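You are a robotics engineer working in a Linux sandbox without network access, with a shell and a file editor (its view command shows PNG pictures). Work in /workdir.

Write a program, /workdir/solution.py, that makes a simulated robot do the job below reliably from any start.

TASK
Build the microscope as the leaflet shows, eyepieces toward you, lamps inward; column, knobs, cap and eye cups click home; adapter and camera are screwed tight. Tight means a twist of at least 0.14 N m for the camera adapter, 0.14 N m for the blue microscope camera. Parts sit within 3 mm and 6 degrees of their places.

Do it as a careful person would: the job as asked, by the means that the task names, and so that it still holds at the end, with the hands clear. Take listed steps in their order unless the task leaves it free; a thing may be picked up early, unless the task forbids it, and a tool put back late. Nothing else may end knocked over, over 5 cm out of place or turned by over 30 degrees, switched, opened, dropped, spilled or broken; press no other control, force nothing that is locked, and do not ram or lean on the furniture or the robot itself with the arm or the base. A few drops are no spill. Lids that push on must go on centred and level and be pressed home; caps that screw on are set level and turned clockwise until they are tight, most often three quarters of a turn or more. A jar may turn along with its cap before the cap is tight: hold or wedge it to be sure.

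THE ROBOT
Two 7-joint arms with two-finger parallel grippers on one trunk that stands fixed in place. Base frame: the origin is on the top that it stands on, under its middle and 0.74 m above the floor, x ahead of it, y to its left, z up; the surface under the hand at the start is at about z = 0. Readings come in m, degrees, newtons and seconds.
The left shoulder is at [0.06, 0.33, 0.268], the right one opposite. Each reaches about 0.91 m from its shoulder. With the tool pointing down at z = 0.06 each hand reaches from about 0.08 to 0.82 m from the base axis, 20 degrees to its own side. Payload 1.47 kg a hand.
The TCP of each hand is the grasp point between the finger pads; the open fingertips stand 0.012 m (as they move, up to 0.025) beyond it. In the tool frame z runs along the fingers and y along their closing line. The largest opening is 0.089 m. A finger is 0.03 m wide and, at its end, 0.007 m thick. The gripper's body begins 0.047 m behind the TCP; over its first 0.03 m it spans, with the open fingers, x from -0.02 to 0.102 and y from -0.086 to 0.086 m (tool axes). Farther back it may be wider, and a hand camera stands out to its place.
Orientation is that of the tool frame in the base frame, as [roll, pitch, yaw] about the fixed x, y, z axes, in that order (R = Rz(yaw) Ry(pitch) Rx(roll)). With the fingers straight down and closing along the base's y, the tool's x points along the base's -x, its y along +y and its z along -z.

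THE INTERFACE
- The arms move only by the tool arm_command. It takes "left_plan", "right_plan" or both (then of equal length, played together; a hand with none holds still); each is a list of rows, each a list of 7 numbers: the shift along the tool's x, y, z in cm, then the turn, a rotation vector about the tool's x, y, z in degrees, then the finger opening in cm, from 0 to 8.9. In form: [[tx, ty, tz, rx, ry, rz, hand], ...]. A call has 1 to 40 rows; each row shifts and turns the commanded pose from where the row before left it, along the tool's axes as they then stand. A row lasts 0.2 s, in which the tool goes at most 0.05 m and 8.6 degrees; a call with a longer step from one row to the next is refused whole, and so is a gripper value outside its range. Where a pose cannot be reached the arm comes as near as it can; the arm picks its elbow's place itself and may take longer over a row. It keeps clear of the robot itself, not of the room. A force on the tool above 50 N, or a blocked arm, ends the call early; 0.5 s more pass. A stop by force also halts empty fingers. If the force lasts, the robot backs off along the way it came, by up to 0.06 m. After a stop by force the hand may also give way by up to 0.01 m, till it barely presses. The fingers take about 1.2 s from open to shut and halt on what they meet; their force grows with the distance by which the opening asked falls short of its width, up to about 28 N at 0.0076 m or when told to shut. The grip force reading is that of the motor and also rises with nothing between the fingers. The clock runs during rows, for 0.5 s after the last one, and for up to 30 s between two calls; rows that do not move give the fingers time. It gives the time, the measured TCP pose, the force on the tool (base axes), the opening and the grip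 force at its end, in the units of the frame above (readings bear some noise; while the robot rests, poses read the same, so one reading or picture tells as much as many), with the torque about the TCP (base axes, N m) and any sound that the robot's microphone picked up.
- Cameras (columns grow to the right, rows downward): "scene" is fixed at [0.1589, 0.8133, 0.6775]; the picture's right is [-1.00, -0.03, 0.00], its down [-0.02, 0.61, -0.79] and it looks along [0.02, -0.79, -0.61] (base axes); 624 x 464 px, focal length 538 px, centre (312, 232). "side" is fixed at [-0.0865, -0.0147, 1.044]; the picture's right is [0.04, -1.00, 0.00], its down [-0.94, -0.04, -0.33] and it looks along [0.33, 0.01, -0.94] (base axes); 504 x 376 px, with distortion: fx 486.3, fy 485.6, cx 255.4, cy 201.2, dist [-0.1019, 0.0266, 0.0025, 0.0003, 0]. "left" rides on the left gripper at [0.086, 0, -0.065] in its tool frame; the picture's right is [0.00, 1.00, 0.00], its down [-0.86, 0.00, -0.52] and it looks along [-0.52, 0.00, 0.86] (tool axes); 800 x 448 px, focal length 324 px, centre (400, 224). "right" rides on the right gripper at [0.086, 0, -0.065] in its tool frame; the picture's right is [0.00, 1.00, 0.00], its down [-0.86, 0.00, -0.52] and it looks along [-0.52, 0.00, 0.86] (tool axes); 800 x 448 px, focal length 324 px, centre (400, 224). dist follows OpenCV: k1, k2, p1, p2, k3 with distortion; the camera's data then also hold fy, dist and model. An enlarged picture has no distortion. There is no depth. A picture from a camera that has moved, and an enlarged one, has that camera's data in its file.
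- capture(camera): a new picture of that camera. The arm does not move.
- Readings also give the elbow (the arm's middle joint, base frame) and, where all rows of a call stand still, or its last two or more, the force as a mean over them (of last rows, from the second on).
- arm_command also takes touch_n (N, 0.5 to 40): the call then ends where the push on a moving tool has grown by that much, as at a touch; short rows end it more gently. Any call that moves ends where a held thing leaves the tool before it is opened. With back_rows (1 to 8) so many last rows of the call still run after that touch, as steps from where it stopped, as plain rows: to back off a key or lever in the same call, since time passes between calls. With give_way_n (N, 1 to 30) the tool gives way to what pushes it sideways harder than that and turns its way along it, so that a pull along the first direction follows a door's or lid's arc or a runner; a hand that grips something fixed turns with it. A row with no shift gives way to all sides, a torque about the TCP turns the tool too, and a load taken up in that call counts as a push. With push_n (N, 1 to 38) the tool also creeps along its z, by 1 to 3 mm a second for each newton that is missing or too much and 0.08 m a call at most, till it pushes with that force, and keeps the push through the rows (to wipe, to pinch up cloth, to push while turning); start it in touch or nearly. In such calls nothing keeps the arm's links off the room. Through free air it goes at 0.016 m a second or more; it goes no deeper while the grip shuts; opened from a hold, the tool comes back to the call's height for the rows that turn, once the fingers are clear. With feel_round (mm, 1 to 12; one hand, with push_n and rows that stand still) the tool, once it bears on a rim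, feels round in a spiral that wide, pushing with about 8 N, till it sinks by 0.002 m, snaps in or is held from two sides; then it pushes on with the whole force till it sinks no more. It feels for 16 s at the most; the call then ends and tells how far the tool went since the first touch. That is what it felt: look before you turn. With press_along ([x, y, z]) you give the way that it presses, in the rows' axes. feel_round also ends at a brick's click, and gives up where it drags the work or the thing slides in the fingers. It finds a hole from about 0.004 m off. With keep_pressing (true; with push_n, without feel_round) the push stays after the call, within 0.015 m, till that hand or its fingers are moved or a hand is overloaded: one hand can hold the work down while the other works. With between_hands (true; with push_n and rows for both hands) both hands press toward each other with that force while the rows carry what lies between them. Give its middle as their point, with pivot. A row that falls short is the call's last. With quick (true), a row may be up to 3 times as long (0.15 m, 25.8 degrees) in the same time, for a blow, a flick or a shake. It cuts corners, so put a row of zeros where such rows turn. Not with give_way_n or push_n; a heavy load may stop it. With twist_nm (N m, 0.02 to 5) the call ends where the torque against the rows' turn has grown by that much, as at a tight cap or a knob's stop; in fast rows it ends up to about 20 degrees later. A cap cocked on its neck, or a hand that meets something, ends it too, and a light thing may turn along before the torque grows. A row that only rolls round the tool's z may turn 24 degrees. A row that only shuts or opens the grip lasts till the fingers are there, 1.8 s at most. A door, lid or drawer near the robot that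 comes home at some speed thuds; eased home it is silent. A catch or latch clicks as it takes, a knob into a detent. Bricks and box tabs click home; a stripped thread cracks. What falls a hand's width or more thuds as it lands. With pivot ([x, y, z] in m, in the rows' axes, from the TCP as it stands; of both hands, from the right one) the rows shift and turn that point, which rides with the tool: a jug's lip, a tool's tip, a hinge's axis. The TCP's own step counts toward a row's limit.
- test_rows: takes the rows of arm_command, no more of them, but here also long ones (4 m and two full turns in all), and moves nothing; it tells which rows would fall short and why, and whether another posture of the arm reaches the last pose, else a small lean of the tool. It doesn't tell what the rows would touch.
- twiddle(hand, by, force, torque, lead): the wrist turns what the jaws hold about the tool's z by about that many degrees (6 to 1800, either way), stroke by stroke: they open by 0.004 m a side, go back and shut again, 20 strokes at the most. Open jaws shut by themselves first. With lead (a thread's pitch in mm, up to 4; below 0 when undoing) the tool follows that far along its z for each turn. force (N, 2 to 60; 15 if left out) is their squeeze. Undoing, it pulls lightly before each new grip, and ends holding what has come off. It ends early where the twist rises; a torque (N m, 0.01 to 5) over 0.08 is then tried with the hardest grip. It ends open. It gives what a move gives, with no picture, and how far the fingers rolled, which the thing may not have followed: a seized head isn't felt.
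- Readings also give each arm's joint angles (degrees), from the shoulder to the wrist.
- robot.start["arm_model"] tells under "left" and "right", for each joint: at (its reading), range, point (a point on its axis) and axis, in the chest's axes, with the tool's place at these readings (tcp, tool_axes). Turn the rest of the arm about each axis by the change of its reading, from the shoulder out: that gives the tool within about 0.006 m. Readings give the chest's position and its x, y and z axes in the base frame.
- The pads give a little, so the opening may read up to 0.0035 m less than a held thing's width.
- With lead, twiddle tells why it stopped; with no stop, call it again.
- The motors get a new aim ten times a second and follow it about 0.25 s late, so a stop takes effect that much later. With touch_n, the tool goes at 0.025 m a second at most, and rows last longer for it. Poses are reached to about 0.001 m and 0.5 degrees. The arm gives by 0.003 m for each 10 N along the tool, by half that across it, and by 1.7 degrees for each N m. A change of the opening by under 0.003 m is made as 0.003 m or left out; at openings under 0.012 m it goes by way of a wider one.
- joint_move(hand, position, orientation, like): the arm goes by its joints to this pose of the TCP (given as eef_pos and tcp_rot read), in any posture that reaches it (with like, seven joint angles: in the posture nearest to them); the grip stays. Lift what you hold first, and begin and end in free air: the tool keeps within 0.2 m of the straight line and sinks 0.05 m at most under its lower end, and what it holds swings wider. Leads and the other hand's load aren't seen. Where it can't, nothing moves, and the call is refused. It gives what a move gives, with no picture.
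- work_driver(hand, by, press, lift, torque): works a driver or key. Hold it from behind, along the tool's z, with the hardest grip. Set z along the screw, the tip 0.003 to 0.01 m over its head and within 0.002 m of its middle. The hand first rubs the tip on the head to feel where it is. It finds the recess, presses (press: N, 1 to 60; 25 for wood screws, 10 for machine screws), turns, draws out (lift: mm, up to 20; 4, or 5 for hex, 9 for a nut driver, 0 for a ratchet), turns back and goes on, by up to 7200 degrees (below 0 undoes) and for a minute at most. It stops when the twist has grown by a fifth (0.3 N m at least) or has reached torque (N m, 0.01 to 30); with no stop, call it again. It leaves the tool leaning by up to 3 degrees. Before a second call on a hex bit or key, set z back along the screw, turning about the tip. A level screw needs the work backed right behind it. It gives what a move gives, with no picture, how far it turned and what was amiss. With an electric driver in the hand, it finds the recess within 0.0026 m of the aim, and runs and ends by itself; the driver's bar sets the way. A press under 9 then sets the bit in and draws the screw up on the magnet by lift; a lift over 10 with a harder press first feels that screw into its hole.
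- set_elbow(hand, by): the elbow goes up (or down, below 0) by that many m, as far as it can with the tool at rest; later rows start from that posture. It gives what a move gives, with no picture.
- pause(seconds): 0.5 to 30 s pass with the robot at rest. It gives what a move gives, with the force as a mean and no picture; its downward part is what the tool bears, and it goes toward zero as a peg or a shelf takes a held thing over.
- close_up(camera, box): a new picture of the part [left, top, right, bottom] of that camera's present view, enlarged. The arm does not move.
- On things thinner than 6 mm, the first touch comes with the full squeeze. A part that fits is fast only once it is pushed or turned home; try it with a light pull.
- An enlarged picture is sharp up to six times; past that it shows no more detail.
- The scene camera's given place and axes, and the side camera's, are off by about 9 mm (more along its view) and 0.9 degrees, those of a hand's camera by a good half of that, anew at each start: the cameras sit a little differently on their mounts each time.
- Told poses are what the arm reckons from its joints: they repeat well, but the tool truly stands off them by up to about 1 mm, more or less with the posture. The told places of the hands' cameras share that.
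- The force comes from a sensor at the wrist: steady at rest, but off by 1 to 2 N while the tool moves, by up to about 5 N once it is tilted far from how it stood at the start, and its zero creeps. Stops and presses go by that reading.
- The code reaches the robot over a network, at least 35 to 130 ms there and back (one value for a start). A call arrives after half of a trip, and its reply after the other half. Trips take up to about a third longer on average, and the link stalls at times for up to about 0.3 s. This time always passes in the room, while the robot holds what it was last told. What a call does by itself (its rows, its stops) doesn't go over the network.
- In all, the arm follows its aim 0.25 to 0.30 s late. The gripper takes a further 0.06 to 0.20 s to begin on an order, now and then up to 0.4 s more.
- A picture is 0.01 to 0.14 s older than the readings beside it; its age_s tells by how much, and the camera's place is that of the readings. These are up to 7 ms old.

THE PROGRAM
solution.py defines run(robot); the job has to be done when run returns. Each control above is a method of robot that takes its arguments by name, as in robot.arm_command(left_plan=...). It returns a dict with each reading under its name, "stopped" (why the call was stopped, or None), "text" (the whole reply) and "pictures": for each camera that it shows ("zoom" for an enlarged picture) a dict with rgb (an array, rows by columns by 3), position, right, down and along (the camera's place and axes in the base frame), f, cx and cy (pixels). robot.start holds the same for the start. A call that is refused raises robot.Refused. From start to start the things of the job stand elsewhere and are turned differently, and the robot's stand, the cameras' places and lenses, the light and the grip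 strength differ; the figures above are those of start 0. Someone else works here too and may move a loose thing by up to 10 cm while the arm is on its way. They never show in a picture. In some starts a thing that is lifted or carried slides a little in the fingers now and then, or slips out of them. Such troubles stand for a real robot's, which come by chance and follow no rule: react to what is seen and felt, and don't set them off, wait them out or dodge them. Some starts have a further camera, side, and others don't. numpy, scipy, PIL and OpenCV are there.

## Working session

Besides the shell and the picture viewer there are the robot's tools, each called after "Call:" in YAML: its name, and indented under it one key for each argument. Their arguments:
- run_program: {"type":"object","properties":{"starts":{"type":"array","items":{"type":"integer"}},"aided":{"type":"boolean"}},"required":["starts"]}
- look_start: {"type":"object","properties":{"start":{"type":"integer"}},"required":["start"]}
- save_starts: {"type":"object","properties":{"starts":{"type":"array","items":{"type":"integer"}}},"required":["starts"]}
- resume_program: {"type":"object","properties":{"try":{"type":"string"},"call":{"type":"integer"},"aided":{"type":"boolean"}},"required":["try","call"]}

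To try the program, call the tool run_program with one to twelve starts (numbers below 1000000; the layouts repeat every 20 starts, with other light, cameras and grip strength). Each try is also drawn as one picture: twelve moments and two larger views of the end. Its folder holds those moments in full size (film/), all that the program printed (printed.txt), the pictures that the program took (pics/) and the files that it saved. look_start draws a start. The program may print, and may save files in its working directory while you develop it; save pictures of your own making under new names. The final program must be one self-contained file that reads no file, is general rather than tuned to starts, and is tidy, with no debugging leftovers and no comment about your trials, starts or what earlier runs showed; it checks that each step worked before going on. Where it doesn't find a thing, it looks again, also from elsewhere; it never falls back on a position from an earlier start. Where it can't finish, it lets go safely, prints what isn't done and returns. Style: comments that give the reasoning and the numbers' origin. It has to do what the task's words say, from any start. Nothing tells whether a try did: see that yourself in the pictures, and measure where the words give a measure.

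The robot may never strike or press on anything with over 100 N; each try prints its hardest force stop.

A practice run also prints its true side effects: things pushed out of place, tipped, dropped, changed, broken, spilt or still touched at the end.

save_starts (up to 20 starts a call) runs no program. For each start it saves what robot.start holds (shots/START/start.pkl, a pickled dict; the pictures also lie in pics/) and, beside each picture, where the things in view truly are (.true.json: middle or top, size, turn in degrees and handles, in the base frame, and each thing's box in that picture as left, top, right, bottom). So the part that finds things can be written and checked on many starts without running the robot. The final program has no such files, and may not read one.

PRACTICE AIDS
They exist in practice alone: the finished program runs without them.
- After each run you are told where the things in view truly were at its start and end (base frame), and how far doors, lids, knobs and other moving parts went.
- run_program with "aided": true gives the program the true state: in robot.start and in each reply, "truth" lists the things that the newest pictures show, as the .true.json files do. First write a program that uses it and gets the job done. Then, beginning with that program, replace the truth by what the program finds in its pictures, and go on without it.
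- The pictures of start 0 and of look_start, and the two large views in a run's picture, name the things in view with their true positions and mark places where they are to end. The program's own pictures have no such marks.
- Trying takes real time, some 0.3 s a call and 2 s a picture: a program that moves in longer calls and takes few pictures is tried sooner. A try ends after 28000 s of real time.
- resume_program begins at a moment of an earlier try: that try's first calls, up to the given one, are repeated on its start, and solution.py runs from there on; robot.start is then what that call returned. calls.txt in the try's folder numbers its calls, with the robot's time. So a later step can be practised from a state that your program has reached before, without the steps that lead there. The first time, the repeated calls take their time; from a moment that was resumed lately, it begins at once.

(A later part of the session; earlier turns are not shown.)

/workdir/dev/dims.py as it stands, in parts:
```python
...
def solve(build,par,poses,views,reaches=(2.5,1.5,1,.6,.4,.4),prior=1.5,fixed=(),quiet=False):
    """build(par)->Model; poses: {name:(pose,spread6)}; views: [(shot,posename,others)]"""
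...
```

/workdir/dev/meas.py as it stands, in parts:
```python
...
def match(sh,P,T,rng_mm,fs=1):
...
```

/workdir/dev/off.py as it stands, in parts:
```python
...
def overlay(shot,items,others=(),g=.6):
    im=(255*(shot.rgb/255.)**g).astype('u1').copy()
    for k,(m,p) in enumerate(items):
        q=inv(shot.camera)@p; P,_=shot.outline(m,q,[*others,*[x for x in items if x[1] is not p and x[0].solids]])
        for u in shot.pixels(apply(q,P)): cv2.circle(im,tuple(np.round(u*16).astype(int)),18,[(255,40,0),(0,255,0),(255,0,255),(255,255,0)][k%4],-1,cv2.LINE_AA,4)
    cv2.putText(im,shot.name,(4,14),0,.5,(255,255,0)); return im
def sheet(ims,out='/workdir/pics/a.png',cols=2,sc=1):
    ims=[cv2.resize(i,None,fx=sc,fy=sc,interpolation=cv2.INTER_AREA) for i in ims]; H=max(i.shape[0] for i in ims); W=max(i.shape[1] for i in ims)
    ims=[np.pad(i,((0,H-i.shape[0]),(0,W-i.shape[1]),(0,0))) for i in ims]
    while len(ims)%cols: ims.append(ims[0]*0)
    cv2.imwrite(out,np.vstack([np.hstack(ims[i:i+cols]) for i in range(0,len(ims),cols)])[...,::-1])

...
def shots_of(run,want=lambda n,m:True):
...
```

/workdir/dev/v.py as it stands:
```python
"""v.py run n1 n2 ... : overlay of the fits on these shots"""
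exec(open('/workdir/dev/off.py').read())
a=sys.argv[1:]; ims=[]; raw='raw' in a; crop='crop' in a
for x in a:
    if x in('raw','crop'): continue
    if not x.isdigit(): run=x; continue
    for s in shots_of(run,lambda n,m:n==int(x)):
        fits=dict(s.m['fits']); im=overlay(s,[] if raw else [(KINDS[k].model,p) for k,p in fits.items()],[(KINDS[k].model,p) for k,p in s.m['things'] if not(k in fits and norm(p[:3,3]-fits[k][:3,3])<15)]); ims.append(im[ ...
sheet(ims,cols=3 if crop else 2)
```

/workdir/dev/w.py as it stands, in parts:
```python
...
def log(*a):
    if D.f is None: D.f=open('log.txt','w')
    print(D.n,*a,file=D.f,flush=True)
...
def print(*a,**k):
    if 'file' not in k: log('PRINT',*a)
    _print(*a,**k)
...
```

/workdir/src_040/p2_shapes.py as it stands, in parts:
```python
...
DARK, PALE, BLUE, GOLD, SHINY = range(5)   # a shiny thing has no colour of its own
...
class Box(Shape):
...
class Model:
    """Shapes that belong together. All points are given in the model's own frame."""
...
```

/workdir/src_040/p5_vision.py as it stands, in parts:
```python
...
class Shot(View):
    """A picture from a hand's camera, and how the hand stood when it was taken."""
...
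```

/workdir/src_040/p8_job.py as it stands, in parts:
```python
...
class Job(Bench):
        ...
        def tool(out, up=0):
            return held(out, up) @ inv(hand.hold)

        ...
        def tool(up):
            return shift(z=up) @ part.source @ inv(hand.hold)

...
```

```bash
cd /workdir; awk '$1>=680 && $1<=768' runs/040_start27/log.txt | cut -c1-215 | grep -v "CREEP" | awk 'NR<22 || NR>40' 
```

```text
680    r 3  t1346 p [280.4  87.5 271.8] y179 F [1.7 0.2 0.4] M [0.16, 0.15, -0.01] w42.0   S[ 10   0 -16] 
681    r 1  t1348 p [280.3  87.7 271.8] y179 F [ 1.2 -0.2  0.2] M [0.05, 0.18, 0.0] w54.0   S[  9   0 -13] 
682    r 5  t1349 p [279.5  87.2 342. ] y179 F [ 1.1 -0.1  0.3] M [0.04, 0.17, 0.0] w54.0   S[  9   0 -13] 
683 SEE camera adapter [683] True met [] moved [0. 0. 0. 0. 0. 0.] at [281.8  88.1 206.7   0.1  -0.8  -6.6]
683 SEE microscope camera [683] True met [0.99] moved [-0.5  0.3  3.8 -0.   0.2  0.1] at [280.1  87.9 236.5   0.   -0.6  -1.2]
683 FIT None [-1.3 -0.3  3.8 -0.   0.2  5.3] head -6.5 0.3
684    r swing  t1351 p [250.1  91.1 364. ] y180 F [1.2 0.3 0.2] M [-0.03, 0.18, 0.0] w54.0 q [  63   -3    2   98    0   85 -114] S[  9   0 -13] 
685 SEE base [685] True met [0.86] moved [ 1. -0.  0. -0. -0.  0.] at [261.4  90.7  24.   -0.   -0.   -0. ]
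685 SEE microscope head [685] True met [0.86] moved [-0.  -0.   0.9  0.   0.  -2.6] at [261.3  91.  123.4   0.1  -0.8  -9.2]
685 HEAD -9.1 0.3 True
686    l 3  t1353 p [372.2 107.5 173. ] y89 F [-5.7 -1.3  7.5] M [-0.65, -0.11, -0.29] w19.9    
687    l 3  t1355 p [372.  107.4 173. ] y89 F [-3.3 -0.6  4. ] M [-0.63, -0.14, -0.28] w19.9    
688    l 3  t1356 p [372.  107.4 173. ] y89 F [-2.4 -0.8  1. ] M [-0.61, -0.18, -0.25] w19.9    
689    l 3  t1357 p [372.  107.4 173. ] y89 F [-2.3 -0.8  0.9] M [-0.62, -0.17, -0.27] w19.9    
690    l 3  t1358 p [370.9 107.5 173.1] y88 F [-2.6 -0.3 -0.7] M [-0.44, -0.34, -0.19] w19.9    ['heard: pop']
691    l 3  t1360 p [370.8 107.5 173.1] y89 F [-2.7 -0.3 -0.7] M [-0.41, -0.34, -0.17] w19.9    
692    l 3  t1361 p [370.8 107.5 173.1] y89 F [-2.7 -0.3 -0.8] M [-0.4, -0.33, -0.17] w19.9    
693    l 3  t1362 p [370.4 107.6 173.1] y88 F [-1.7 -1.1 -0.9] M [-0.41, -0.41, -0.21] w19.9    
694    l 1  t1364 p [371.  108.8 172.9] y91 F [ 0.1  0.9 -1. ] M [-0.19, 0.01, -0.02] w39.5    
695    l 4  t1365 p [372.9 161.4 186.1] y90 F [-0.1  0.9 -0.8] M [-0.16, 0.0, 0.0] w39.5    
696    r 1  t1366 p [250.1  91.3 363.9] y180 F [1.3 0.3 0.3] M [-0.02, 0.2, 0.0] w40.0    
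717    r 3 {'keep_pressing': True, 'push_n': 16.4683197474868} t1399 p [375.6  72.8 172.8] y-90 F [-8.8 -0.5 15.2] M [0.27, 0.35, 0.09] w19.9 q [ 31   8   1 141 110  63  30]  
718    l 1  t1400 p [372.9 161.1 186.3] y92 F [ 0.1  1.  -1. ] M [-0.21, 0.01, -0.03] w0.0   S[ 10   0 -14] 
719    l swing  t1402 p [235.7 216.3 210.2] y72 F [ 0.   0.6 -1.2] M [-0.2, 0.05, 0.0] w0.0 q [-28 -16  -2 161  46 102  25] S[  9   1 -14] 
720    l 11 {'touch_n': 3} t1405 p [224.4 177.2 201.3] y71 F [ 0.   1.  -0.9] M [-0.16, 0.05, 0.03] w0.0   S[  9   0 -14] 
721    l 20 {'touch_n': 8} t1410 p [220.7 161.8 198.4] y72 F [ 0.2  0.8 -1.2] M [-0.19, 0.06, 0.0] w0.0   S[  9   0 -14] 
722    l 4  t1411 p [235.  216.2 209.8] y72 F [ 0.2  0.7 -1. ] M [-0.18, 0.03, -0.01] w0.0   S[  9   0 -14] 
722 CHOSE left lean 0/0 w 0 yaw 1 to 1 0.2s
723    r 3  t1412 p [374.9  72.8 173. ] y-89 F [-6.1  1.3 10.6] M [0.33, 0.22, 0.15] w19.9    
724    r 3  t1414 p [374.4  72.7 173.1] y-88 F [-4.6  1.6  8.5] M [0.37, 0.07, 0.14] w19.9    
725    r 3  t1415 p [374.1  72.4 172.9] y-88 F [-3.6  2.4  6.4] M [0.39, -0.04, 0.16] w19.9    
726    r 3  t1416 p [374.1  72.6 172.9] y-88 F [-3.3  1.8  4.9] M [0.36, -0.08, 0.17] w19.9    
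727    r 3  t1418 p [373.3  72.4 173.1] y-87 F [-2.1  1.9  2.7] M [0.37, -0.22, 0.14] w19.9    
728    r 3  t1419 p [373.   72.4 173.1] y-87 F [-1.8  2.   2.5] M [0.37, -0.26, 0.13] w19.9    
729    r 3  t1420 p [372.9  72.4 173.1] y-87 F [-2.   1.9  2.4] M [0.37, -0.26, 0.1] w19.9    
730    r 3  t1422 p [372.4  73.  173.2] y-86 F [-1.5  0.6  2.7] M [0.34, -0.31, 0.11] w19.9    
731    r 1  t1423 p [373.6  71.1 172.3] y-90 F [ 0.9 -0.1  0.5] M [-0.02, 0.04, 0.14] w39.5    
732    r 4  t1424 p [376.3  19.8 186.5] y-89 F [ 0.8 -0.2  0.5] M [-0.02, 0.04, 0.12] w39.5    
733    r swing  t1428 p [ 429.4 -359.2  400.4] y-0 F [1.5 0.2 0.1] M [0.0, 0.23, 0.0] w39.5 q [ -2 -19  -2 108  -1  91  -4]  
734    l 1  t1429 p [234.9 216.1 209.8] y72 F [ 0.   0.6 -1. ] M [-0.17, 0.03, 0.0] w0.0    
735    l swing  t1431 p [374.3  91.1 300.3] y1 F [-0.6  1.2 -0.8] M [-0.18, -0.08, 0.01] w0.0 q [ 36 -16   1 122   0  74  38]  
736 SEE column cap [736] True met [0.58, 0.47, 0.75, 0.3, 0.3, 0.78] moved [-2.6  0.2  1.3 -0.  -0.1  0.5] at [371.6  91.  195.3  -0.   -0.1   1.3]
737    l 14 {'touch_n': 6} t1435 p [372.3  91.  241.4] y1 F [-0.2  1.3 -0.5] M [-0.2, 0.0, 0.0] w0.0    
738    l 16 {'touch_n': 3} t1438 p [371.5  91.1 233.3] y1 F [-0.4  1.   0.2] M [-0.14, -0.01, -0.01] w0.0    ['TOUCH']
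739    l 21 {'touch_n': 22} t1442 p [374.   89.2 232.9] y1 F [-1.1  1.3  1.2] M [-0.1, -0.02, 0.0] w0.0    ['TOUCH']
740    l 26 {'touch_n': 29} t1446 p [377.   88.  231.8] y1 F [-1.   2.2  1.1] M [-0.14, 0.08, -0.02] w0.0    ['heard: snap', 'TOUCH']
741    l 5  t1448 p [373.8  91.5 299.7] y1 F [-0.3  0.9 -1. ] M [-0.14, -0.03, -0.01] w0.0    
742    l swing  t1453 p [251.8  91.3 364.2] y180 F [-0.4  0.8 -0.7] M [-0.14, -0.04, 0.01] w0.0 q [  52  -33    0  124    0   88 -129]  
743 SEE base [743] True met [0.62, 0.78, 0.23, 0.68, 0.25, 0.77] moved [ 7.2  1.4  0.1  0.   0.  -0. ] at [268.6  92.1  24.1   0.    0.   -0. ]
743 SEE microscope head [743] True met [0.17, 0.13, 0.18, 0.13, 0.22, 0.24, 0.15, 0.39, 0.13, 0.25, 0.15, 0.16, 0.14, 0.14, 0.18, 0.13, 0.17, 0.14, 0.14, 0.82] moved [-4.5 -1.   0.2  0.  -0.1 10.2] at [264.   92.  1
743 HEAD 1.1 -0.1 True
743 ===== 15 left eyepiece real 2603
743 CHOSE right lean 24/19 w 30 yaw 30 to -26 7.2s
744    l swing  t1466 p [300.  621.  349.6] y50 F [-0.2  0.8 -0.7] M [-0.13, -0.01, -0.01] w0.0 q [-49 -20  -1 116   0  83   0]  
745    r 1  t1467 p [ 429.5 -358.9  400. ] y-0 F [1.6 0.1 0.1] M [0.0, 0.24, 0.0] w43.7    
746    r swing  t1469 p [ 205.4 -141.9  126. ] y30 F [1.4 0.2 0.1] M [0.0, 0.2, -0.03] w43.7 q [ 26 -18  20 151  12  71   7]  
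747 SEE eyepiece [747] True met [0.99] moved [-0.3 -0.1  0.5 -0.1  0.1 -0. ] at [ 197.4 -147.7    5.5   -0.1    0.1    0. ]
748    r 16 {'touch_n': 6} t1473 p [ 205.3 -143.    57.2] y30 F [1.1 0.1 0.1] M [0.0, 0.15, -0.02] w43.7    
749 SEE eyepiece [749] True met [0.96] moved [-0.3 -0.2  0.4  0.   0.1 -0. ] at [ 197.2 -147.9    5.9   -0.1    0.1    0. ]
749 SEE eyepiece [747, 749] True met [0.97] moved [ 1.1  0.6  0.2  0.1 -0.3  0. ] at [ 198.3 -147.3    6.2    0.    -0.1    0. ]
750    r 1  t1475 p [ 205.2 -143.2   57.4] y30 F [1.1 0.5 0.9] M [-0.02, 0.14, -0.01] w29.7    
751    r 9 {'touch_n': 25} t1477 p [ 205.7 -142.4   85.8] y30 F [ 1.2  0.3 -0.4] M [-0.02, 0.16, -0.02] w29.7    
752    r 4  t1480 p [ 205.6 -142.9  125.8] y30 F [ 1.  -0.3 -0.1] M [0.06, 0.13, -0.05] w29.7    
753    r swing  t1482 p [171.6 -12.  332.9] y4 F [ 1.5  0.  -0.1] M [0.03, 0.23, -0.02] w29.7 q [ 58 -23  12 121   1  88  64]  
754    r swing  t1484 p [137.7 117.3 332.8] y-27 F [ 1.5  0.2 -0.3] M [-0.01, 0.23, 0.04] w29.7 q [ 82 -16   4 120 -14  63 116]  ['LIKE [ 86. -16.   0. 121. -15.  63. 117.]']
755    l 1  t1485 p [300.6 620.6 349.8] y50 F [ 0.1  0.8 -0.8] M [-0.12, 0.02, 0.0] w40.0    
756    l swing  t1488 p [381.4 162.1 186.8] y90 F [-0.3  1.2 -1.3] M [-0.24, -0.01, 0.03] w40.0 q [-18  -3   8 151  74  83  32]  ['LIKE [-11.  -3.   0. 151.  74.  83.  32.]']
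758    l 13 {'touch_n': 4} t1490 p [381.8 128.9 177.6] y92 F [-1.2  0.1 -1.3] M [-0.18, -0.01, -0.06] w40.0    ['TOUCH']
758 PRINT The left eyepiece: the left hand fell 20 mm short.
759    r 3  t1492 p [137.8 117.2 332.5] y-26 F [ 1.4  0.2 -0.2] M [-0.01, 0.22, 0.03] w29.7    
760    l 4  t1493 p [382.  162.3 186.7] y90 F [ 0.   0.7 -0.7] M [-0.16, -0.01, -0.02] w40.0    
761    l swing  t1496 p [299.6 620.2 349.8] y50 F [ 0.1  0.9 -0.7] M [-0.14, 0.03, 0.0] w40.0 q [-49 -20  -2 117   0  83   0]  
762    r swing  t1497 p [137.8 117.1 332.5] y-26 F [ 1.5  0.1 -0.3] M [0.0, 0.23, 0.04] w29.7 q [ 82 -16   4 121 -14  63 116]  ['LIKE [ 86. -16.   0. 121. -15.  63. 117.]']
763    l 1  t1498 p [299.8 620.1 349.9] y50 F [ 0.2  0.7 -0.6] M [-0.11, 0.04, 0.0] w40.0    
764    l swing  t1501 p [381.3 162.1 186.4] y90 F [ 0.2  0.4 -0.8] M [-0.15, 0.01, -0.05] w40.0 q [-15  -3   4 151  74  82  32]  ['LIKE [-11.  -3.   0. 151.  74.  83.  32.]']
766    l 13 {'touch_n': 4} t1503 p [382.1 131.7 179.4] y91 F [-0.5  0.8 -1.1] M [-0.17, 0.0, -0.07] w40.0    ['TOUCH']
766 PRINT The left eyepiece: the left hand fell 23 mm short.
767    r 3  t1505 p [137.8 117.2 332.5] y-26 F [ 1.6  0.3 -0.2] M [-0.02, 0.24, 0.04] w29.7    
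768    r swing  t1507 p [171.6 -12.9 332.4] y3 F [ 1.6  0.1 -0.2] M [0.01, 0.26, -0.02] w29.7 q [ 67 -23   4 121  -2  87  68]  
```

```bash
cd /workdir; grep -h "MOUNT\|HEAD " runs/040_start{1,10,27,2}/log.txt | cut -c1-120; grep -h "SEE base" runs/040_start27/log.txt | cut -c1-200; python3 dev/v.py 040_start27 685 743
```

```text
30 MOUNT [0.67, 4.85, 0.17, -0.32, 0.39, -0.48] 1.0007 0.85
43 MOUNT [3.88, -0.54, -0.77, 0.33, 0.53, 0.19] 0.9979 0.76
460 HEAD 0.4 -0.0 True
607 HEAD -9.6 0.1 True
641 HEAD -1.1 -0.2 True
895 HEAD 0.1 -0.2 True
30 MOUNT [4.84, -1.57, -1.14, 0.38, 0.03, 0.26] 0.9976 0.82
43 MOUNT [-6.25, -1.6, 2.06, 0.53, -0.09, -0.19] 0.999 0.85
604 HEAD 0.3 0.6 True
749 HEAD -4.4 0.4 True
782 HEAD 1.3 -0.4 True
1042 HEAD 0.4 -0.7 True
30 MOUNT [2.75, 2.76, 0.87, 0.01, -0.42, -0.52] 0.9993 0.88
43 MOUNT [0.73, -2.79, 7.85, -0.38, 0.46, -0.53] 0.9925 0.77
539 HEAD 0.0 0.4 True
685 HEAD -9.1 0.3 True
743 HEAD 1.1 -0.1 True
30 MOUNT [-0.05, -3.26, -0.4, -0.1, -0.17, 0.02] 0.9964 0.79
43 MOUNT [2.26, 5.51, -11.51, 0.5, 0.08, 0.21] 0.992 0.86
43 SEE base [3, 5, 7, 9, 12, 14, 16, 18] True met [0.53, 0.63, 0.33, 0.32, 0.33, 0.63] moved [ 2.1 -1.9 -0.  -0.  -0.   0.3] at [261.8  91.   24.   -0.   -0.   -0.3]
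53 SEE base [53] True met [0.92] moved [-1.3  0.6 -0.1  0.  -0.   0.1] at [260.5  91.6  23.9   0.   -0.   -0.1]
56 SEE base [53, 56] True met [0.82, 0.45, 0.29, 0.29, 0.4, 0.82] moved [-0.  -0.2  0.3  0.  -0.   0.1] at [260.4  91.4  24.2   0.   -0.   -0. ]
66 SEE base [66] True met [0.91] moved [-0.2 -0.  -0.1  0.  -0.  -0.1] at [260.2  91.4  23.9   0.   -0.   -0.2]
78 SEE base [78] True met [0.96] moved [ 0.2  0.2  0.   0.1 -0.   0.1] at [260.4  91.5  24.    0.1  -0.   -0.1]
81 SEE base [78, 81] True met [0.86] moved [-0.1 -0.  -0.1 -0.  -0.   0.1] at [260.2  91.4  23.9   0.1  -0.    0. ]
91 SEE base [91] True met [0.96] moved [-0.3 -0.1 -0.1  0.  -0.  -0. ] at [260.   91.4  23.9   0.   -0.   -0. ]
102 SEE base [102] True met [0.93] moved [-0.3  0.7 -0.8  0.  -0.  -0. ] at [259.7  92.1  23.2   0.   -0.   -0. ]
105 SEE base [102, 105] True met [0.73, 0.41, 0.35, 0.31, 0.39, 0.73] moved [ 0.1  0.2  0.5 -0.  -0.   0.1] at [259.9  92.2  23.6   0.   -0.1   0.1]
150 SEE base [150] True met [0.91] moved [-0.2 -0.6 -0.6  0.1 -0.  -0.1] at [259.6  91.8  23.4   0.1  -0.   -0.1]
162 SEE base [162] True met [0.84, 0.4, 0.48, 0.45, 0.49, 0.84] moved [ 1.9  0.2  1.4  0.  -0.   0.1] at [261.5  91.8  25.4   0.   -0.    0. ]
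165 SEE base [162, 165] True met [0.7, 0.38, 0.39, 0.35, 0.38, 0.7] moved [-0.  -0.  -0.   0.  -0.1  0. ] at [261.5  91.8  25.2   0.   -0.1   0. ]
182 SEE base [182] True met [0.87] moved [-0.6 -0.1 -0.2  0.  -0.  -0.1] at [260.9  92.   23.8   0.   -0.   -0.1]
436 SEE base [436] True met [0.95] moved [-1.  -1.4  0.6 -0.   0.   0.1] at [260.   90.6  24.6  -0.    0.   -0. ]
439 SEE base [436, 439] True met [0.93] moved [ 0.   0.1  0.4  0.   0.  -0. ] at [260.   90.8  25.    0.    0.   -0.1]
449 SEE base [449] True met [0.96] moved [ 0.  -0.1  0.4  0.   0.   0. ] at [260.1  90.6  24.4   0.    0.   -0. ]
461 SEE base [461] True met [0.94] moved [-0.3  0.2  0.7  0.  -0.  -0. ] at [259.8  90.8  24.7   0.   -0.   -0. ]
464 SEE base [461, 464] True met [0.93] moved [ 0.  -0.1  0.3 -0.   0.   0. ] at [259.8  90.7  25.    0.    0.   -0. ]
474 SEE base [474] True met [0.97] moved [ 0.2  0.1  0.7  0.  -0.  -0. ] at [260.1  90.9  24.7   0.   -0.   -0. ]
539 SEE base [539] True met [0.82, 0.81, 0.36, 0.36, 0.29, 0.82] moved [ 0.3 -0.1  0.   0.  -0.   0. ] at [260.4  90.8  24.    0.   -0.   -0. ]
685 SEE base [685] True met [0.86] moved [ 1. -0.  0. -0. -0.  0.] at [261.4  90.7  24.   -0.   -0.   -0. ]
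743 SEE base [743] True met [0.62, 0.78, 0.23, 0.68, 0.25, 0.77] moved [ 7.2  1.4  0.1  0.   0.  -0. ] at [268.6  92.1  24.1   0.    0.   -0. ]
```

View /workdir/pics/a.png

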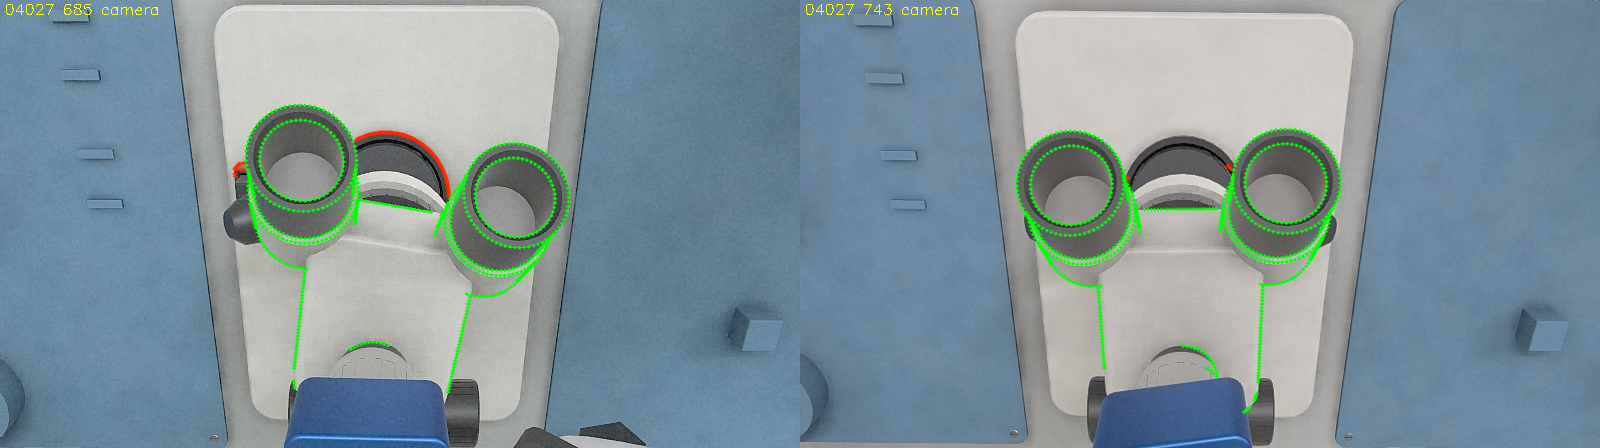

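```bash
cd /workdir; awk '$1>=102 && $1<=192' runs/040_start2/log.txt | cut -c1-230 | grep -v "CREEP\| swing " | head -70
```

```text
103 SEE base [103] True met [0.91] moved [ 0.6 -0.8 -0.8 -0.  -0.  -0.1] at [258.8  89.2  23.1  -0.   -0.   -0. ]
104    l 3  t212 p [304.3 128.9 158.2] y35 F [-0.2  0.   0.1] M [-0.02, -0.04, 0.02] w12.9    
105    l 16 {'touch_n': 6} t216 p [304.7 128.4  91.6] y35 F [-0.3  0.2  0. ] M [-0.06, -0.06, 0.02] w12.9    
106 SEE base [103, 106] True met [0.89] moved [ 0.  -0.   0.1  0.  -0.   0. ] at [258.8  89.2  23.2  -0.   -0.1  -0. ]
106 HOLD 106 [0.87] moved [-0.1  0.   0.2 -0.  -0.1  0. ]
107    l 5 {'touch_n': 5} t218 p [304.1 128.3  84.8] y35 F [-0.2  0.  -0.1] M [-0.03, -0.04, 0.02] w12.9    
107    in  off [-0.3  0.  20.1]
113    l 20 {'touch_n': 8} t227 p [303.9 129.2  71.3] y35 F [-0.8  0.5 -0.3] M [-0.04, -0.03, 0.02] w12.9    ['TOUCH']
114    l 5  t228 p [305.1 129.   80.5] y35 F [-0.4  0.4  0. ] M [-0.1, -0.05, 0.04] w0.0    ['stopped in row 5 (left hand): the held thing left the tool; the commanded pose is now the measured one']
114    out off [ 0.9  0.  15.8]
114 PRINT The left clip: it slipped in the fingers.
115    l 4 {'touch_n': 15} t229 p [303.6 127.9  84.7] y35 F [-0.3  0.3  0.2] M [-0.07, -0.04, 0.03] w0.0    
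116    l 21 {'touch_n': 15} t234 p [305.4 129.1 158. ] y35 F [ 0.   0.  -0.1] M [-0.04, 0.0, 0.01] w0.0    
117    l 3  t235 p [305.4 129.1 158.1] y35 F [-0.1  0.1  0.1] M [-0.05, -0.01, 0.01] w0.0    
122    l 1  t249 p [297.7 619.4 348.3] y50 F [-0.2  0.3  0.2] M [-0.05, -0.03, 0.01] w88.4    
126 FIND stage clip [] [(0.4, 0.87, 68), (0.4, 0.87, 39), (0.39, 0.91, 27), (0.34, 0.89, 63)]
143 FIND stage clip [array([427.1, 307.8,   6. ,   0. ,  -0. , -90.4])] [(0.54, 0.93, 0), (0.41, 0.92, 0), (0.41, 0.89, 51), (0.41, 0.94, 6)]
150 FIND stage clip [array([388.9, 172.2,   6. ,  -0. ,  -0. ,   0.4])] [(0.78, 0.79, 0), (0.76, 0.8, 0), (0.4, 0.73, 96), (0.35, 0.91, 96)]
150 CHOSE left lean 24/24 w 13 yaw -90 to -55 0.7s
151    l 1  t351 p [400.3 337.2 277.1] y90 F [0.  0.1 0.3] M [-0.01, -0.09, 0.06] w26.3    
153 SEE stage clip [153] False met [0.12, 0.12, 0.0, 0.04, 0.16, 0.0, 0.05, 0.14, 0.04, 0.05, 0.0, 0.14, 0.07, 0.12, 0.15, 0.14, 0.09, 0.07, 0.01, 0.12] moved [ 0. -0.  0.  0. -0.  0.] at [388.9 172.2   6.   -0.   -0.    0.4]
153 PRINT The left clip: it isn't where it was seen.
154    l 3  t359 p [388.8 181.5 113.6] y-89 F [0.2 0.2 0. ] M [-0.05, 0.06, -0.03] w26.3    
155    l 1  t360 p [388.8 181.5 113.6] y-89 F [0.1 0.2 0. ] M [-0.06, 0.05, -0.02] w88.8    
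161 FIND stage clip [array([260.3, 174.7,  46.8,  87. , -43.3,  37.9])] [(0.54, 0.87, 95), (0.51, 0.87, 89), (0.49, 0.91, 90), (0.46, 0.91, 36)]
161 CHOSE left lean 10/30 w 13 yaw -91 to -0 2.1s
161 CHOSE left lean 15/75 w 13 yaw -0 to -90 1.9s
162    l 1  t402 p [399.6 202.6 277.3] y90 F [ 0.3 -0.2  0.5] M [0.01, -0.05, 0.08] w26.6    
164 SEE stage clip [164] True met [0.54, 0.28, 0.41, 0.32, 0.46, 0.46, 0.49, 0.54, 0.45, 0.45, 0.42, 0.53, 0.42, 0.51, 0.45, 0.53, 0.45, 0.54, 0.45, 0.49] moved [-1.  -0.3 -0.7  7.3 -0.3  1.4] at [259.3 174.4  46.1  94.3 -45.7  36
165    l 18 {'touch_n': 6} t412 p [262.  150.4  62.5] y-90 F [0.2 0.1 2.9] M [-0.02, 0.0, 0.04] w26.6    
166 SEE stage clip [166] True met [0.51, 0.28, 0.3, 0.38, 0.58, 0.5, 0.47, 0.51, 0.44, 0.49, 0.41, 0.49, 0.47, 0.38, 0.51, 0.5, 0.55, 0.47, 0.51, 0.54] moved [ -0.4  -6.5  -4.6 -12.5  -0.2   0.9] at [258.9 167.9  41.5  83.3 -39.6 
166 SEE stage clip [164, 166] True met [0.56, 0.29, 0.39, 0.29, 0.44, 0.47, 0.51, 0.46, 0.5, 0.51, 0.36, 0.49, 0.41, 0.43, 0.44, 0.44, 0.41, 0.44, 0.4, 0.54] moved [  0.   -0.7  -2.6 -12.2  -0.2   0.4] at [258.9 167.2  39.   72.3 
167    l 7  t417 p [262.8 151.8  64.6] y-88 F [0.8 1.5 5.7] M [0.02, 0.12, -0.02] w26.6    
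168    l 1  t419 p [265.7 150.7  66.5] y-88 F [0.9 0.2 0.7] M [-0.04, -0.01, 0.01] w0.0    ['stopped in row 1 (left hand): the held thing left the tool; the commanded pose is now the measured one']
169    l 1  t420 p [265.7 150.7  66.4] y-88 F [0.1 0.3 0.1] M [-0.07, 0.02, 0.02] w26.6    
169 PRINT The left clip: the fingers closed to 0 mm instead of 13.
170    l 5  t422 p [262.3 153.  133.1] y-92 F [0.  0.2 0. ] M [-0.04, -0.03, 0.03] w26.6    
171    l 1  t424 p [262.3 152.8 133.1] y-91 F [ 0.  -0.2  0. ] M [0.01, -0.02, 0.03] w88.8    
177 FIND stage clip [array([401.2,  71.5,  27.3, -35.3,   3.9,  86.2])] [(0.63, 0.87, 32), (0.63, 0.87, 28), (0.54, 0.91, 168), (0.54, 0.91, 0)]
177 CHOSE left lean 0/0 w 0 yaw 90 to 90 0.3s
178    l 1  t464 p [298.3 197.6 277.5] y90 F [0.1 0.  0.3] M [0.0, -0.07, 0.06] w0.0    
180 SEE stage clip [180] True met [0.32, 0.18, 0.17, 0.43, 0.3, 0.33, 0.31, 0.3, 0.32, 0.19, 0.31, 0.23, 0.31, 0.22, 0.08, 0.21, 0.26, 0.18, 0.11, 0.4] moved [-3.1  6.3 -0.4  0.7  9.3  1.8] at [398.2  77.7  26.8 -27.9  10.   90.6]
181    l 14 {'touch_n': 6} t471 p [400.5  83.8  83.7] y92 F [ 0.1 -0.1  0.4] M [-0.01, -0.02, 0.02] w0.0    
182    l 16 {'touch_n': 3} t475 p [400.7  84.1  69.7] y92 F [ 0.2  0.2 -0.1] M [-0.04, 0.02, 0.02] w0.0    
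183    l 23 {'push_n': 5} t480 p [397.4 145.7  46.4] y92 F [1.1 0.5 2.5] M [-0.05, -0.05, 0.04] w0.0 q [ 32   9  -5 139   7  42 114]  
184    l 6  t482 p [400.2 144.  138.7] y92 F [-0.1  0.3  0. ] M [-0.06, -0.04, 0.04] w0.0    
184 CHOSE left lean 6/30 w 13 yaw -71 to 15 51.9s
185    l 1  t513 p [400.2 144.  138.6] y92 F [0.  0.2 0.2] M [-0.04, -0.02, 0.04] w26.6    
187 SEE stage clip [187] False met [0.28, 0.25, 0.2, 0.29, 0.3, 0.29, 0.36, 0.27, 0.29, 0.19, 0.19, 0.2, 0.19, 0.2, 0.2, 0.19, 0.18, 0.18, 0.17, 0.28] moved [ 0.  0. -0.  0.  0.  0.] at [398.2 137.7  26.8 -27.9  10.   90.6]
187 PRINT The left clip: it isn't where it was seen.
188    l 3  t520 p [389.7 153.9 133.4] y-71 F [0.1 0.  0. ] M [0.0, 0.01, 0.03] w26.6    
189    l 1  t521 p [389.7 153.9 133.3] y-71 F [0.2 0.1 0.1] M [-0.02, 0.02, 0.03] w88.8    
```

```bash
cd /workdir; awk '$1>=268 && $1<=296' runs/040_start10/log.txt | cut -c1-230 | grep -v " swing " | head -50;  awk '$1>=134 && $1<=146' runs/040_start10/log.txt | cut -c1-200
```

```text
269    r 4  t510 p [ 430.  -360.1  399.9] y0 F [ 0.3  0.1 -0.2] M [-0.02, 0.03, 0.01] w0.0    
270    l 1  t512 p [342.8 195.  123.5] y90 F [ 0.4  0.7 -0.2] M [-0.11, 0.06, -0.03] w41.6    
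272 SEE column cap [272] True met [1.0] moved [ 0.7 -1.3  1.7  0.   0.   0.1] at [376.3 238.1   5.7   0.    0.   12.8]
273    l 17 {'touch_n': 6} t520 p [375.9 238.1  30.6] y-78 F [0.1 0.5 0.5] M [-0.08, 0.03, 0.0] w41.6    
274 SEE column cap [274] True met [1.0] moved [ 0.3 -0.6 -0.1  0.   0.  -0.1] at [376.5 237.5   5.6   0.    0.   12.7]
274 SEE column cap [272, 274] True met [0.92] moved [-0.2  0.7 -0.4 -0.  -0.  -0. ] at [376.3 238.3   5.2   0.    0.   12.7]
275    l 1  t522 p [376.  237.9  30.7] y-78 F [0.3 0.3 0.3] M [-0.04, 0.06, -0.01] w28.0    
276    l 4 {'touch_n': 25} t523 p [376.1 238.   38.9] y-78 F [0.2 0.3 0.2] M [-0.06, 0.04, 0.0] w28.0    
277    l 6  t525 p [376.  237.6 158.6] y-78 F [0.3 0.2 0.3] M [-0.03, 0.06, -0.01] w28.0    
279 SEE column [279] True met [0.76, 0.19, 0.38, 0.77, 0.73, 0.76] moved [-0.5 -0.2  0.5 -0.  -0.   0.2] at [372.8  90.2  24.5  -0.   -0.   -0.2]
280    l 3  t528 p [373.5  90.2 312.6] y-90 F [0.  0.2 0.7] M [-0.02, -0.01, 0.0] w28.0    
281    l 16 {'touch_n': 6} t532 p [372.9  89.9 246.5] y-90 F [0.2 0.1 0.4] M [-0.03, 0.03, 0.0] w28.0    
282 SEE column [279, 282] True met [0.83, 0.25, 0.16, 0.62, 0.67, 0.83] moved [ 0.1  0.2 -0.  -0.  -0.   0.3] at [372.9  90.4  24.4  -0.   -0.    0.1]
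282 HOLD 282 [0.79, 0.88, 0.92] moved [  1.6  -0.5   3.1   0.1 -12.9  -0. ]
283    l 5 {'touch_n': 5} t535 p [372.1  92.8 240.8] y-90 F [-0.1  0.3  0.1] M [-0.03, -0.01, 0.01] w28.0    
283    in  off [-0.3  0.5 18.2]
288 CREEP [-0.3  0.4 -0. ] -> [-0.2 -0.9  0. ] 0.8 p [372.2  91.5 233.4] F [ 0.3  0.6 -0.2]
289    l 19 {'touch_n': 8} t544 p [372.9  91.7 232.2] y-90 F [0.1 1.3 1.3] M [-0.09, 0.04, -0.01] w28.0    ['TOUCH']
290    l 5  t545 p [372.   91.7 241.2] y-90 F [ 0.6  0.7 -0.1] M [-0.1, 0.08, -0.04] w28.0    
291 HOLD 291 [0.56, 0.8, 0.79, 0.56, 0.35, 0.71, 0.76, 0.74, 0.54, 0.54, 0.74, 0.9] moved [  2.2   0.1   4.4  -0.1 -27.3   0. ]
292    l 7  t548 p [372.9  96.9 242.4] y-90 F [ 0.5  1.1 -0.1] M [-0.13, 0.07, -0.06] w28.0    
136 CREEP [-0.  -0.4  0. ] -> [-0.2 -0.5  0. ] -0.0 p [373.4  90.3 214.8] F [ 0.1 -0.2 -2.6]
137    l 24 {'touch_n': 8} t272 p [373.6  90.  187.7] y-0 F [ 0.  -0.9 -1.9] M [-0.07, 0.11, 0.01] w30.0    ['TOUCH']
137    out off [-0.3  0.   0.9]
138    l 20 {'touch_n': 20} t276 p [375.8  89.1 187.3] y-0 F [-0.7  0.1 -0.5] M [0.02, 0.03, 0.01] w30.0    ['TOUCH']
139    l 24 {'touch_n': 27} t281 p [378.   89.6 177.3] y-0 F [-6.5  8.4 22. ] M [0.29, 0.28, -0.1] w30.0    ['heard: snap']
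140    l 1  t283 p [377.3  90.2 177. ] y-0 F [ 0.5 -0.1  0. ] M [0.01, 0.08, -0.02] w41.6    
141    l 5  t285 p [376.   88.5 234.9] y-0 F [ 0.4 -0.3 -0.3] M [0.05, 0.06, -0.01] w41.6    
141 PRINT The column: the left hand fell 12 mm short.
142    l 3  t286 p [376.7  90.  247. ] y-0 F [ 0.4 -0.3 -0.3] M [0.03, 0.05, -0.01] w41.6    
142 ===== 4 spacer real 404
142 CHOSE left lean 30/30 w 44 yaw 10 to 180 0.6s
143    l 1  t288 p [376.7  90.  246.9] y-0 F [ 0.3 -0.1 -0.1] M [0.0, 0.05, 0.0] w57.6    
144    l swing  t289 p [350.9 160.4 327.2] y5 F [ 0.6 -0.9 -0.2] M [0.13, 0.1, -0.05] w57.6 q [ 24 -16   2 116   6  94  30]  
145    l swing  t291 p [324.9 231.3 120.2] y10 F [ 0.7 -0.7 -0.4] M [0.09, 0.12, -0.07] w57.6 q [ 18  -4  -6 140  11  72  16]  ['LIKE [ 12.  -4.   0. 140.  11.  72.  16.]']
146 SEE height spacer [146] True met [0.9] moved [ 0.1 -0.9  0.4  0.  -0.   0.8] at [296.  224.3   4.4   0.   -0.   10.9]
```

```bash
cd /workdir; python3 dev/v.py 040_start10 282 291 && cp pics/a.png pics/b1.png; python3 dev/v.py 040_start10 282 291 raw && python3 -c "
import cv2,numpy as np
a=cv2.imread('/workdir/pics/b1.png');b=cv2.imread('/workdir/pics/a.png');cv2.imwrite('/workdir/pics/a.png',np.vstack([a,b]))"
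```

```text
(no output)
```

View /workdir/pics/a.png

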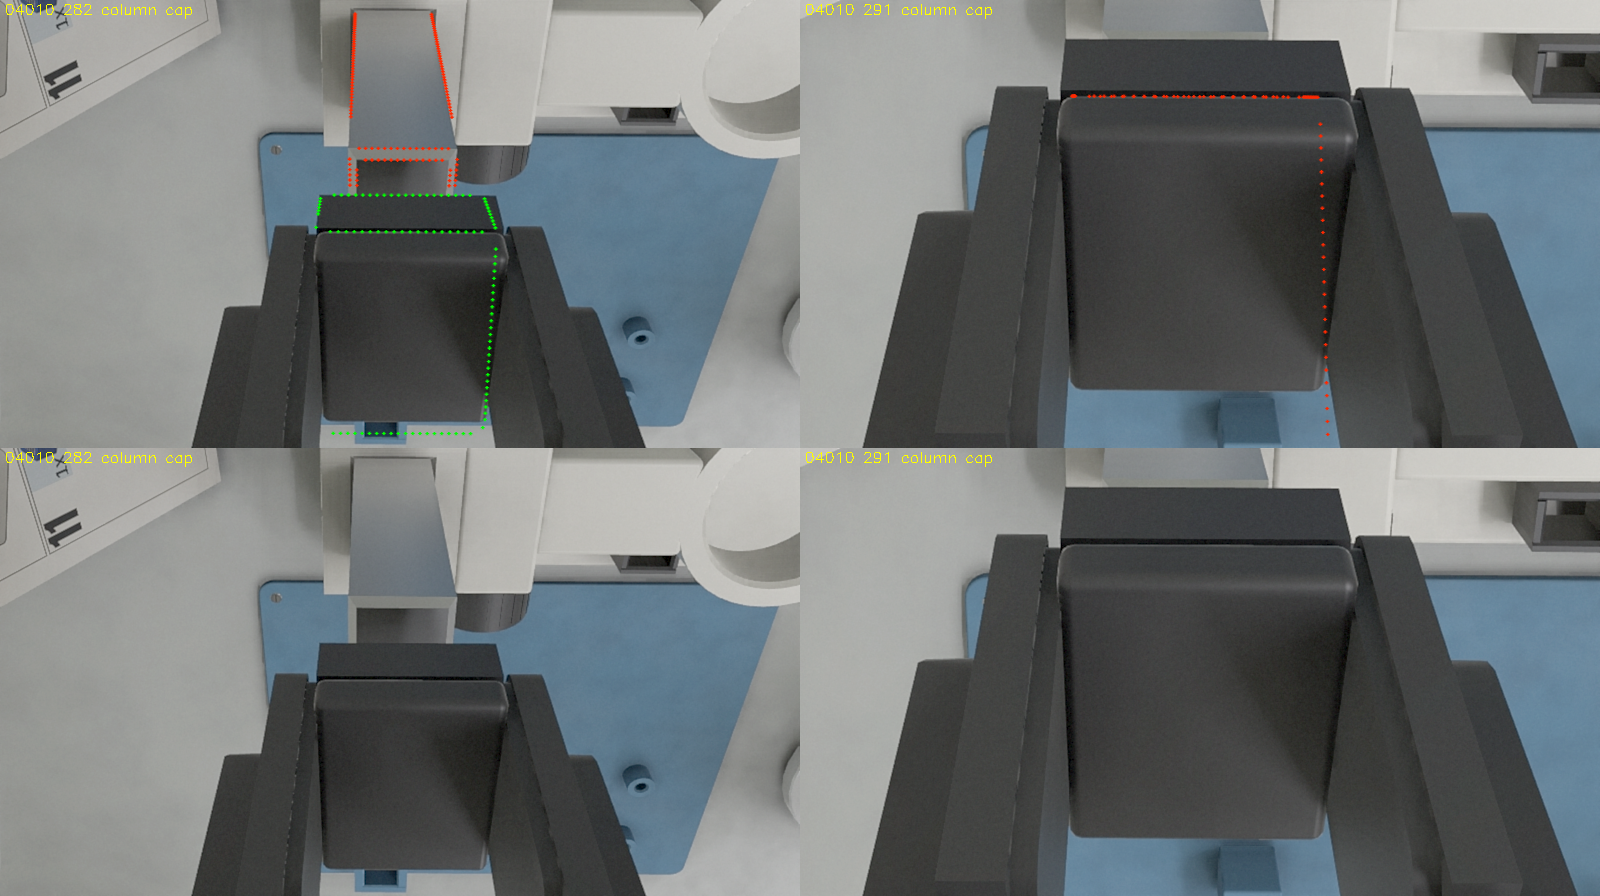

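```bash
cd /workdir; cat > dev/t_stat.py <<'EOF'
import re,sys,glob,collections,numpy as np
S=collections.defaultdict(list)
for run in sys.argv[1:]:
    step=''
    for l in open(f'/workdir/runs/{run}/log.txt'):
        m=re.match(r'\d+ ===== \d+ (.*) real',l)
        if m: step=m[1].replace('left ','').replace('right ','')
        m=re.match(r'\d+ SEE (.*) \[([\d, ]+)\] (True|False) met \[([^\]]+)\].* at \[(.*)\]',l)
        if m:
            v=eval('['+m[4]+']'); z=float(m[5].split()[2]); S[m[1],'laid' if z<23 and m[1]!='base' else 'built in '+step,m[2].count(',')+1].append(max(v))
        m=re.match(r'\d+ HOLD \d+ \[([^\]]+)\]',l)
        if m: S[step,'held',1].append(eval('['+m[1]+']')[0])
for k in sorted(S):
    v=np.array(S[k])
    if k[2]==1: print('%-18s %-26s n%3d  min %.2f  q25 %.2f med %.2f'%(k[0],k[1],len(v),v.min(),np.percentile(v,25),np.median(v)))
EOF
python3 dev/t_stat.py 040_start1 040_start10 040_start27 037_start12; cat dev/dims.py | head -40
```

```text
base               built in camera            n  8  min 0.57  q25 0.71 med 0.76
base               built in clip              n 16  min 0.89  q25 0.91 med 0.93
base               built in column            n  7  min 0.72  q25 0.82 med 0.84
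base               built in eye cup           n  4  min 0.80  q25 0.81 med 0.82
base               built in head              n  4  min 0.82  q25 0.82 med 0.82
base               built in lamp              n 16  min 0.88  q25 0.93 med 0.94
base               built in stage plate       n  8  min 0.83  q25 0.88 med 0.90
camera             held                       n  4  min 0.99  q25 0.99 med 0.99
camera adapter     built in camera            n  5  min 0.79  q25 0.82 med 0.85
camera adapter     built in camera adapter    n  4  min 0.92  q25 0.93 med 0.94
camera adapter     held                       n  4  min 0.89  q25 0.89 med 0.93
camera adapter     laid                       n  8  min 0.86  q25 0.87 med 0.90
clip               held                       n 10  min 0.75  q25 0.86 med 0.90
column             built in column            n  4  min 0.92  q25 0.92 med 0.93
column             built in column cap        n 10  min 0.50  q25 0.77 med 0.82
column             built in focus arm         n  8  min 0.59  q25 0.68 med 0.73
column             built in spacer            n  8  min 0.60  q25 0.88 med 0.92
column             held                       n  6  min 0.57  q25 0.83 med 0.91
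column             laid                       n  8  min 0.86  q25 0.87 med 0.96
column cap         built in camera            n  1  min 0.78  q25 0.78 med 0.78
column cap         built in column cap        n  4  min 0.98  q25 0.99 med 0.99
column cap         held                       n 25  min 0.56  q25 0.71 med 0.84
column cap         laid                       n 10  min 0.96  q25 0.99 med 0.99
eye cup            built in eye cup           n 12  min 0.77  q25 0.82 med 0.85
eye cup            held                       n 12  min 0.68  q25 0.83 med 0.88
eye cup            laid                       n 12  min 0.84  q25 0.92 med 0.96
eyepiece           built in eye cup           n  7  min 0.85  q25 0.88 med 0.91
eyepiece           built in eyepiece          n  6  min 0.88  q25 0.89 med 0.91
eyepiece           held                       n 12  min 0.40  q25 0.80 med 0.85
eyepiece           laid                       n 20  min 0.91  q25 0.94 med 0.96
focus arm          built in focus arm         n  4  min 0.82  q25 0.83 med 0.85
focus arm          built in knob              n 16  min 0.80  q25 0.88 med 0.91
focus arm          built in objective         n  8  min 0.68  q25 0.72 med 0.81
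focus arm          held                       n  8  min 0.79  q25 0.82 med 0.84
focus arm          laid                       n  8  min 0.82  q25 0.87 med 0.92
focus knob         built in knob              n  8  min 0.75  q25 0.80 med 0.82
focus knob         laid                       n 16  min 0.79  q25 0.83 med 0.84
head               held                       n  4  min 0.96  q25 0.96 med 0.97
height spacer      built in spacer            n  4  min 0.87  q25 0.95 med 0.98
height spacer      laid                       n  8  min 0.90  q25 0.92 med 0.93
knob               held                       n 10  min 0.47  q25 0.51 med 0.69
lamp               held                       n 10  min 0.80  q25 0.89 med 0.91
microscope camera  built in camera            n  4  min 0.98  q25 0.99 med 0.99
microscope camera  laid                       n  8  min 0.97  q25 0.98 med 0.99
microscope head    built in camera            n  8  min 0.49  q25 0.79 med 0.81
microscope head    built in camera adapter    n  8  min 0.67  q25 0.68 med 0.82
microscope head    built in eye cup           n  4  min 0.73  q25 0.75 med 0.77
microscope head    built in eyepiece          n 12  min 0.80  q25 0.82 med 0.84
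microscope head    built in head              n  8  min 0.71  q25 0.76 med 0.79
microscope head    laid                       n  8  min 0.80  q25 0.83 med 0.88
objective          held                       n  6  min 0.84  q25 0.88 med 0.91
objective lens     built in head              n  4  min 0.97  q25 0.98 med 0.98
objective lens     built in objective         n  4  min 0.98  q25 0.99 med 0.99
objective lens     laid                       n  8  min 0.91  q25 0.95 med 0.97
spacer             held                       n  8  min 0.64  q25 0.92 med 0.96
spot lamp          built in lamp              n  8  min 0.78  q25 0.82 med 0.83
spot lamp          laid                       n 16  min 0.84  q25 0.86 med 0.92
stage clip         built in clip              n  8  min 0.88  q25 0.90 med 0.94
stage clip         laid                       n 14  min 0.82  q25 0.91 med 0.97
stage plate        built in stage plate       n  4  min 0.88  q25 0.93 med 0.97
stage plate        held                       n  4  min 0.91  q25 0.92 med 0.95
stage plate        laid                       n  8  min 0.94  q25 0.96 med 0.96
"""parametric model fit: build(p) -> list of (Model, pose) for a group; ICP with fixed masks"""
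exec(open('/workdir/dev/off.py').read())
SP=1.0137
def raw(model,eye):
    P=[];W=[];F=[]
    for sh in model.shapes:
        if sh.edges:
            e=sh.outline(apply(sh.back,eye),SP); P.append(apply(sh.at,e[:,:3]-(0,0,sh.chamfer))); F.append(apply(sh.at,e[:,:3])); W.append(e[:,3:]@sh.at[:3,:3].T)
    return np.vstack(P),np.vstack(W),np.vstack(F)
def solve(build,par,poses,views,reaches=(2.5,1.5,1,.6,.4,.4),prior=1.5,fixed=(),quiet=False):
    """build(par)->Model; poses: {name:(pose,spread6)}; views: [(shot,posename,others)]"""
    keys=[k for k in par if k not in fixed]; names=list(poses); x=np.zeros(len(keys)+6*len(names))
    sd=np.r_[np.full(len(keys),prior),np.concatenate([poses[n][1] for n in names])]
    def un(x):
        p=dict(par); p.update({k:par[k]+x[i] for i,k in enumerate(keys)})
        return p,{n:poses[n][0]@twist(x[len(keys)+6*i:][:6]) for i,n in enumerate(names)}
    for reach in reaches:
        p,T=un(x); m=build(p); Ms=[build(un(x+1e-4*np.eye(len(x))[i])[0]) for i in range(len(keys))]; J=[];R=[];Wt=[]
        for s,n,others in views:
            q=inv(s.camera)@T[n]; eye=inv(q)[:3,3]; P,W,F=raw(m,eye); u=s.pixels(apply(q,P)); ok=s.shows(u)&~m.hides(eye,F)
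            for o,pl in [*others,(fingers(s.width),s.tool)]:
                b=inv(pl)@s.camera; ok&=~o.hides(b[:3,3],apply(b@q,P),-.7)
            if ok.sum()<5: continue
            sc=s.focal/np.median(apply(q,P[ok])[:,2]); N=s.normals(q,P[ok],W[ok]); off,st=s.edges_near(u[ok],N,reach*sc); j=np.zeros((ok.sum(),len(x)))
            for i,mi in enumerate(Ms):
                Pi=raw(mi,eye)[0]
                if len(Pi)==len(P): j[:,i]=((s.pixels(apply(q,Pi[ok]))-u[ok])*N).sum(1)/sc/1e-4
            k=len(keys)+6*names.index(n)
            for i in range(6): j[:,k+i]=((s.pixels(apply(q@twist(1e-3*np.eye(6)[i]),P[ok]))-u[ok])*N).sum(1)/sc/1e-3
            J.append(j);R.append(-off/sc);Wt.append(st*.1/.15**2)
        J,R,Wt=map(np.concatenate,(J,R,Wt)); d=np.zeros(len(x))
        for _ in range(15):
            w=Wt/(1+((R+J@d)/(reach/4))**2); H=J.T*w@J+np.diag(sd**-2.); d=-np.linalg.solve(H,J.T*w@R+x/sd**2)
        x=x+d
    p,T=un(x); e=np.sqrt(np.diag(np.linalg.inv(H)))
    print(' '.join('%s=%.2f(%.2f)'%(k,p[k],e[i]) for i,k in enumerate(keys)),' met %.2f'%np.mean((Wt>0)&(np.abs(R+J@d)<.3)))
    if not quiet:
        for n in names: print('  ',n,untwist(T[n]))
    return p,T
def zooms005(P,maxd=330):
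```

```bash
cd /workdir; cat > dev/t_cap.py <<'EOF'
exec(open('/workdir/dev/dims.py').read())
Shot.shows=lambda s,u:((u>4)&(u<s.size-5)).all(-1)
V=[];PO={};SH=[]
for run in ['040_start1','040_start10','040_start27','037_start12']:
    SS=shots_of(run,lambda n,m:m['step']=='column cap' and any(f[0]=='column cap' for f in m['fits']))
    laid=[s for s in SS if not s.m['held']][:2]; held=[s for s in SS if s.m['held']][:1]; last=SS[-1]
    PO[run]=([f for f in laid[-1].m['fits']][-1][1],np.array([2,2,2,.01,.01,2])); V+=[(s,run,[]) for s in laid]
    for s in held: PO[run+'h']=(s.tool@s.m['held'][1],np.array([1,1,1,.5,.5,.5])); V.append((s,run+'h',[]))
def build(p): return Model(Box(p['a'],p['b'],(0,p['h1']),DARK),Box(p['c'],p['d'],(p['h2'],p['h3']),DARK,corner=p['r'],soft=p['r']))
p,T=solve(build,dict(a=27,b=37,h1=8,c=28,d=38,h2=8,h3=14,r=2),PO,V)
m=build(p); sheet([overlay(s,[(m,T[n])]) for s,n,_ in V[:6]])
EOF
python3 dev/t_cap.py
```

```text
a=28.36(0.06) b=37.92(0.27) h1=8.82(0.09) c=27.83(0.12) d=38.49(0.35) h2=7.55(0.37) h3=14.00(0.29) r=2.46(0.58)  met 0.89
   040_start1 [363.99 221.25   4.49  -0.     0.    -1.72]
   040_start1h [373.37  89.57 220.15   0.17  -0.06  -0.31]
   040_start10 [375.96 238.82   4.62   0.     0.    12.68]
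   040_start10h [372.91  90.38 220.11  -0.06   0.12   0.09]
   040_start27 [402.06 233.97   5.12  -0.     0.    -1.8 ]
   040_start27h [374.08  91.85 220.3    0.33  -0.03  -0.58]
   037_start12 [396.29 234.19   4.52  -0.01   0.     3.33]
   037_start12h [374.27  89.52 219.76  -0.2   -0.22  -0.07]
```

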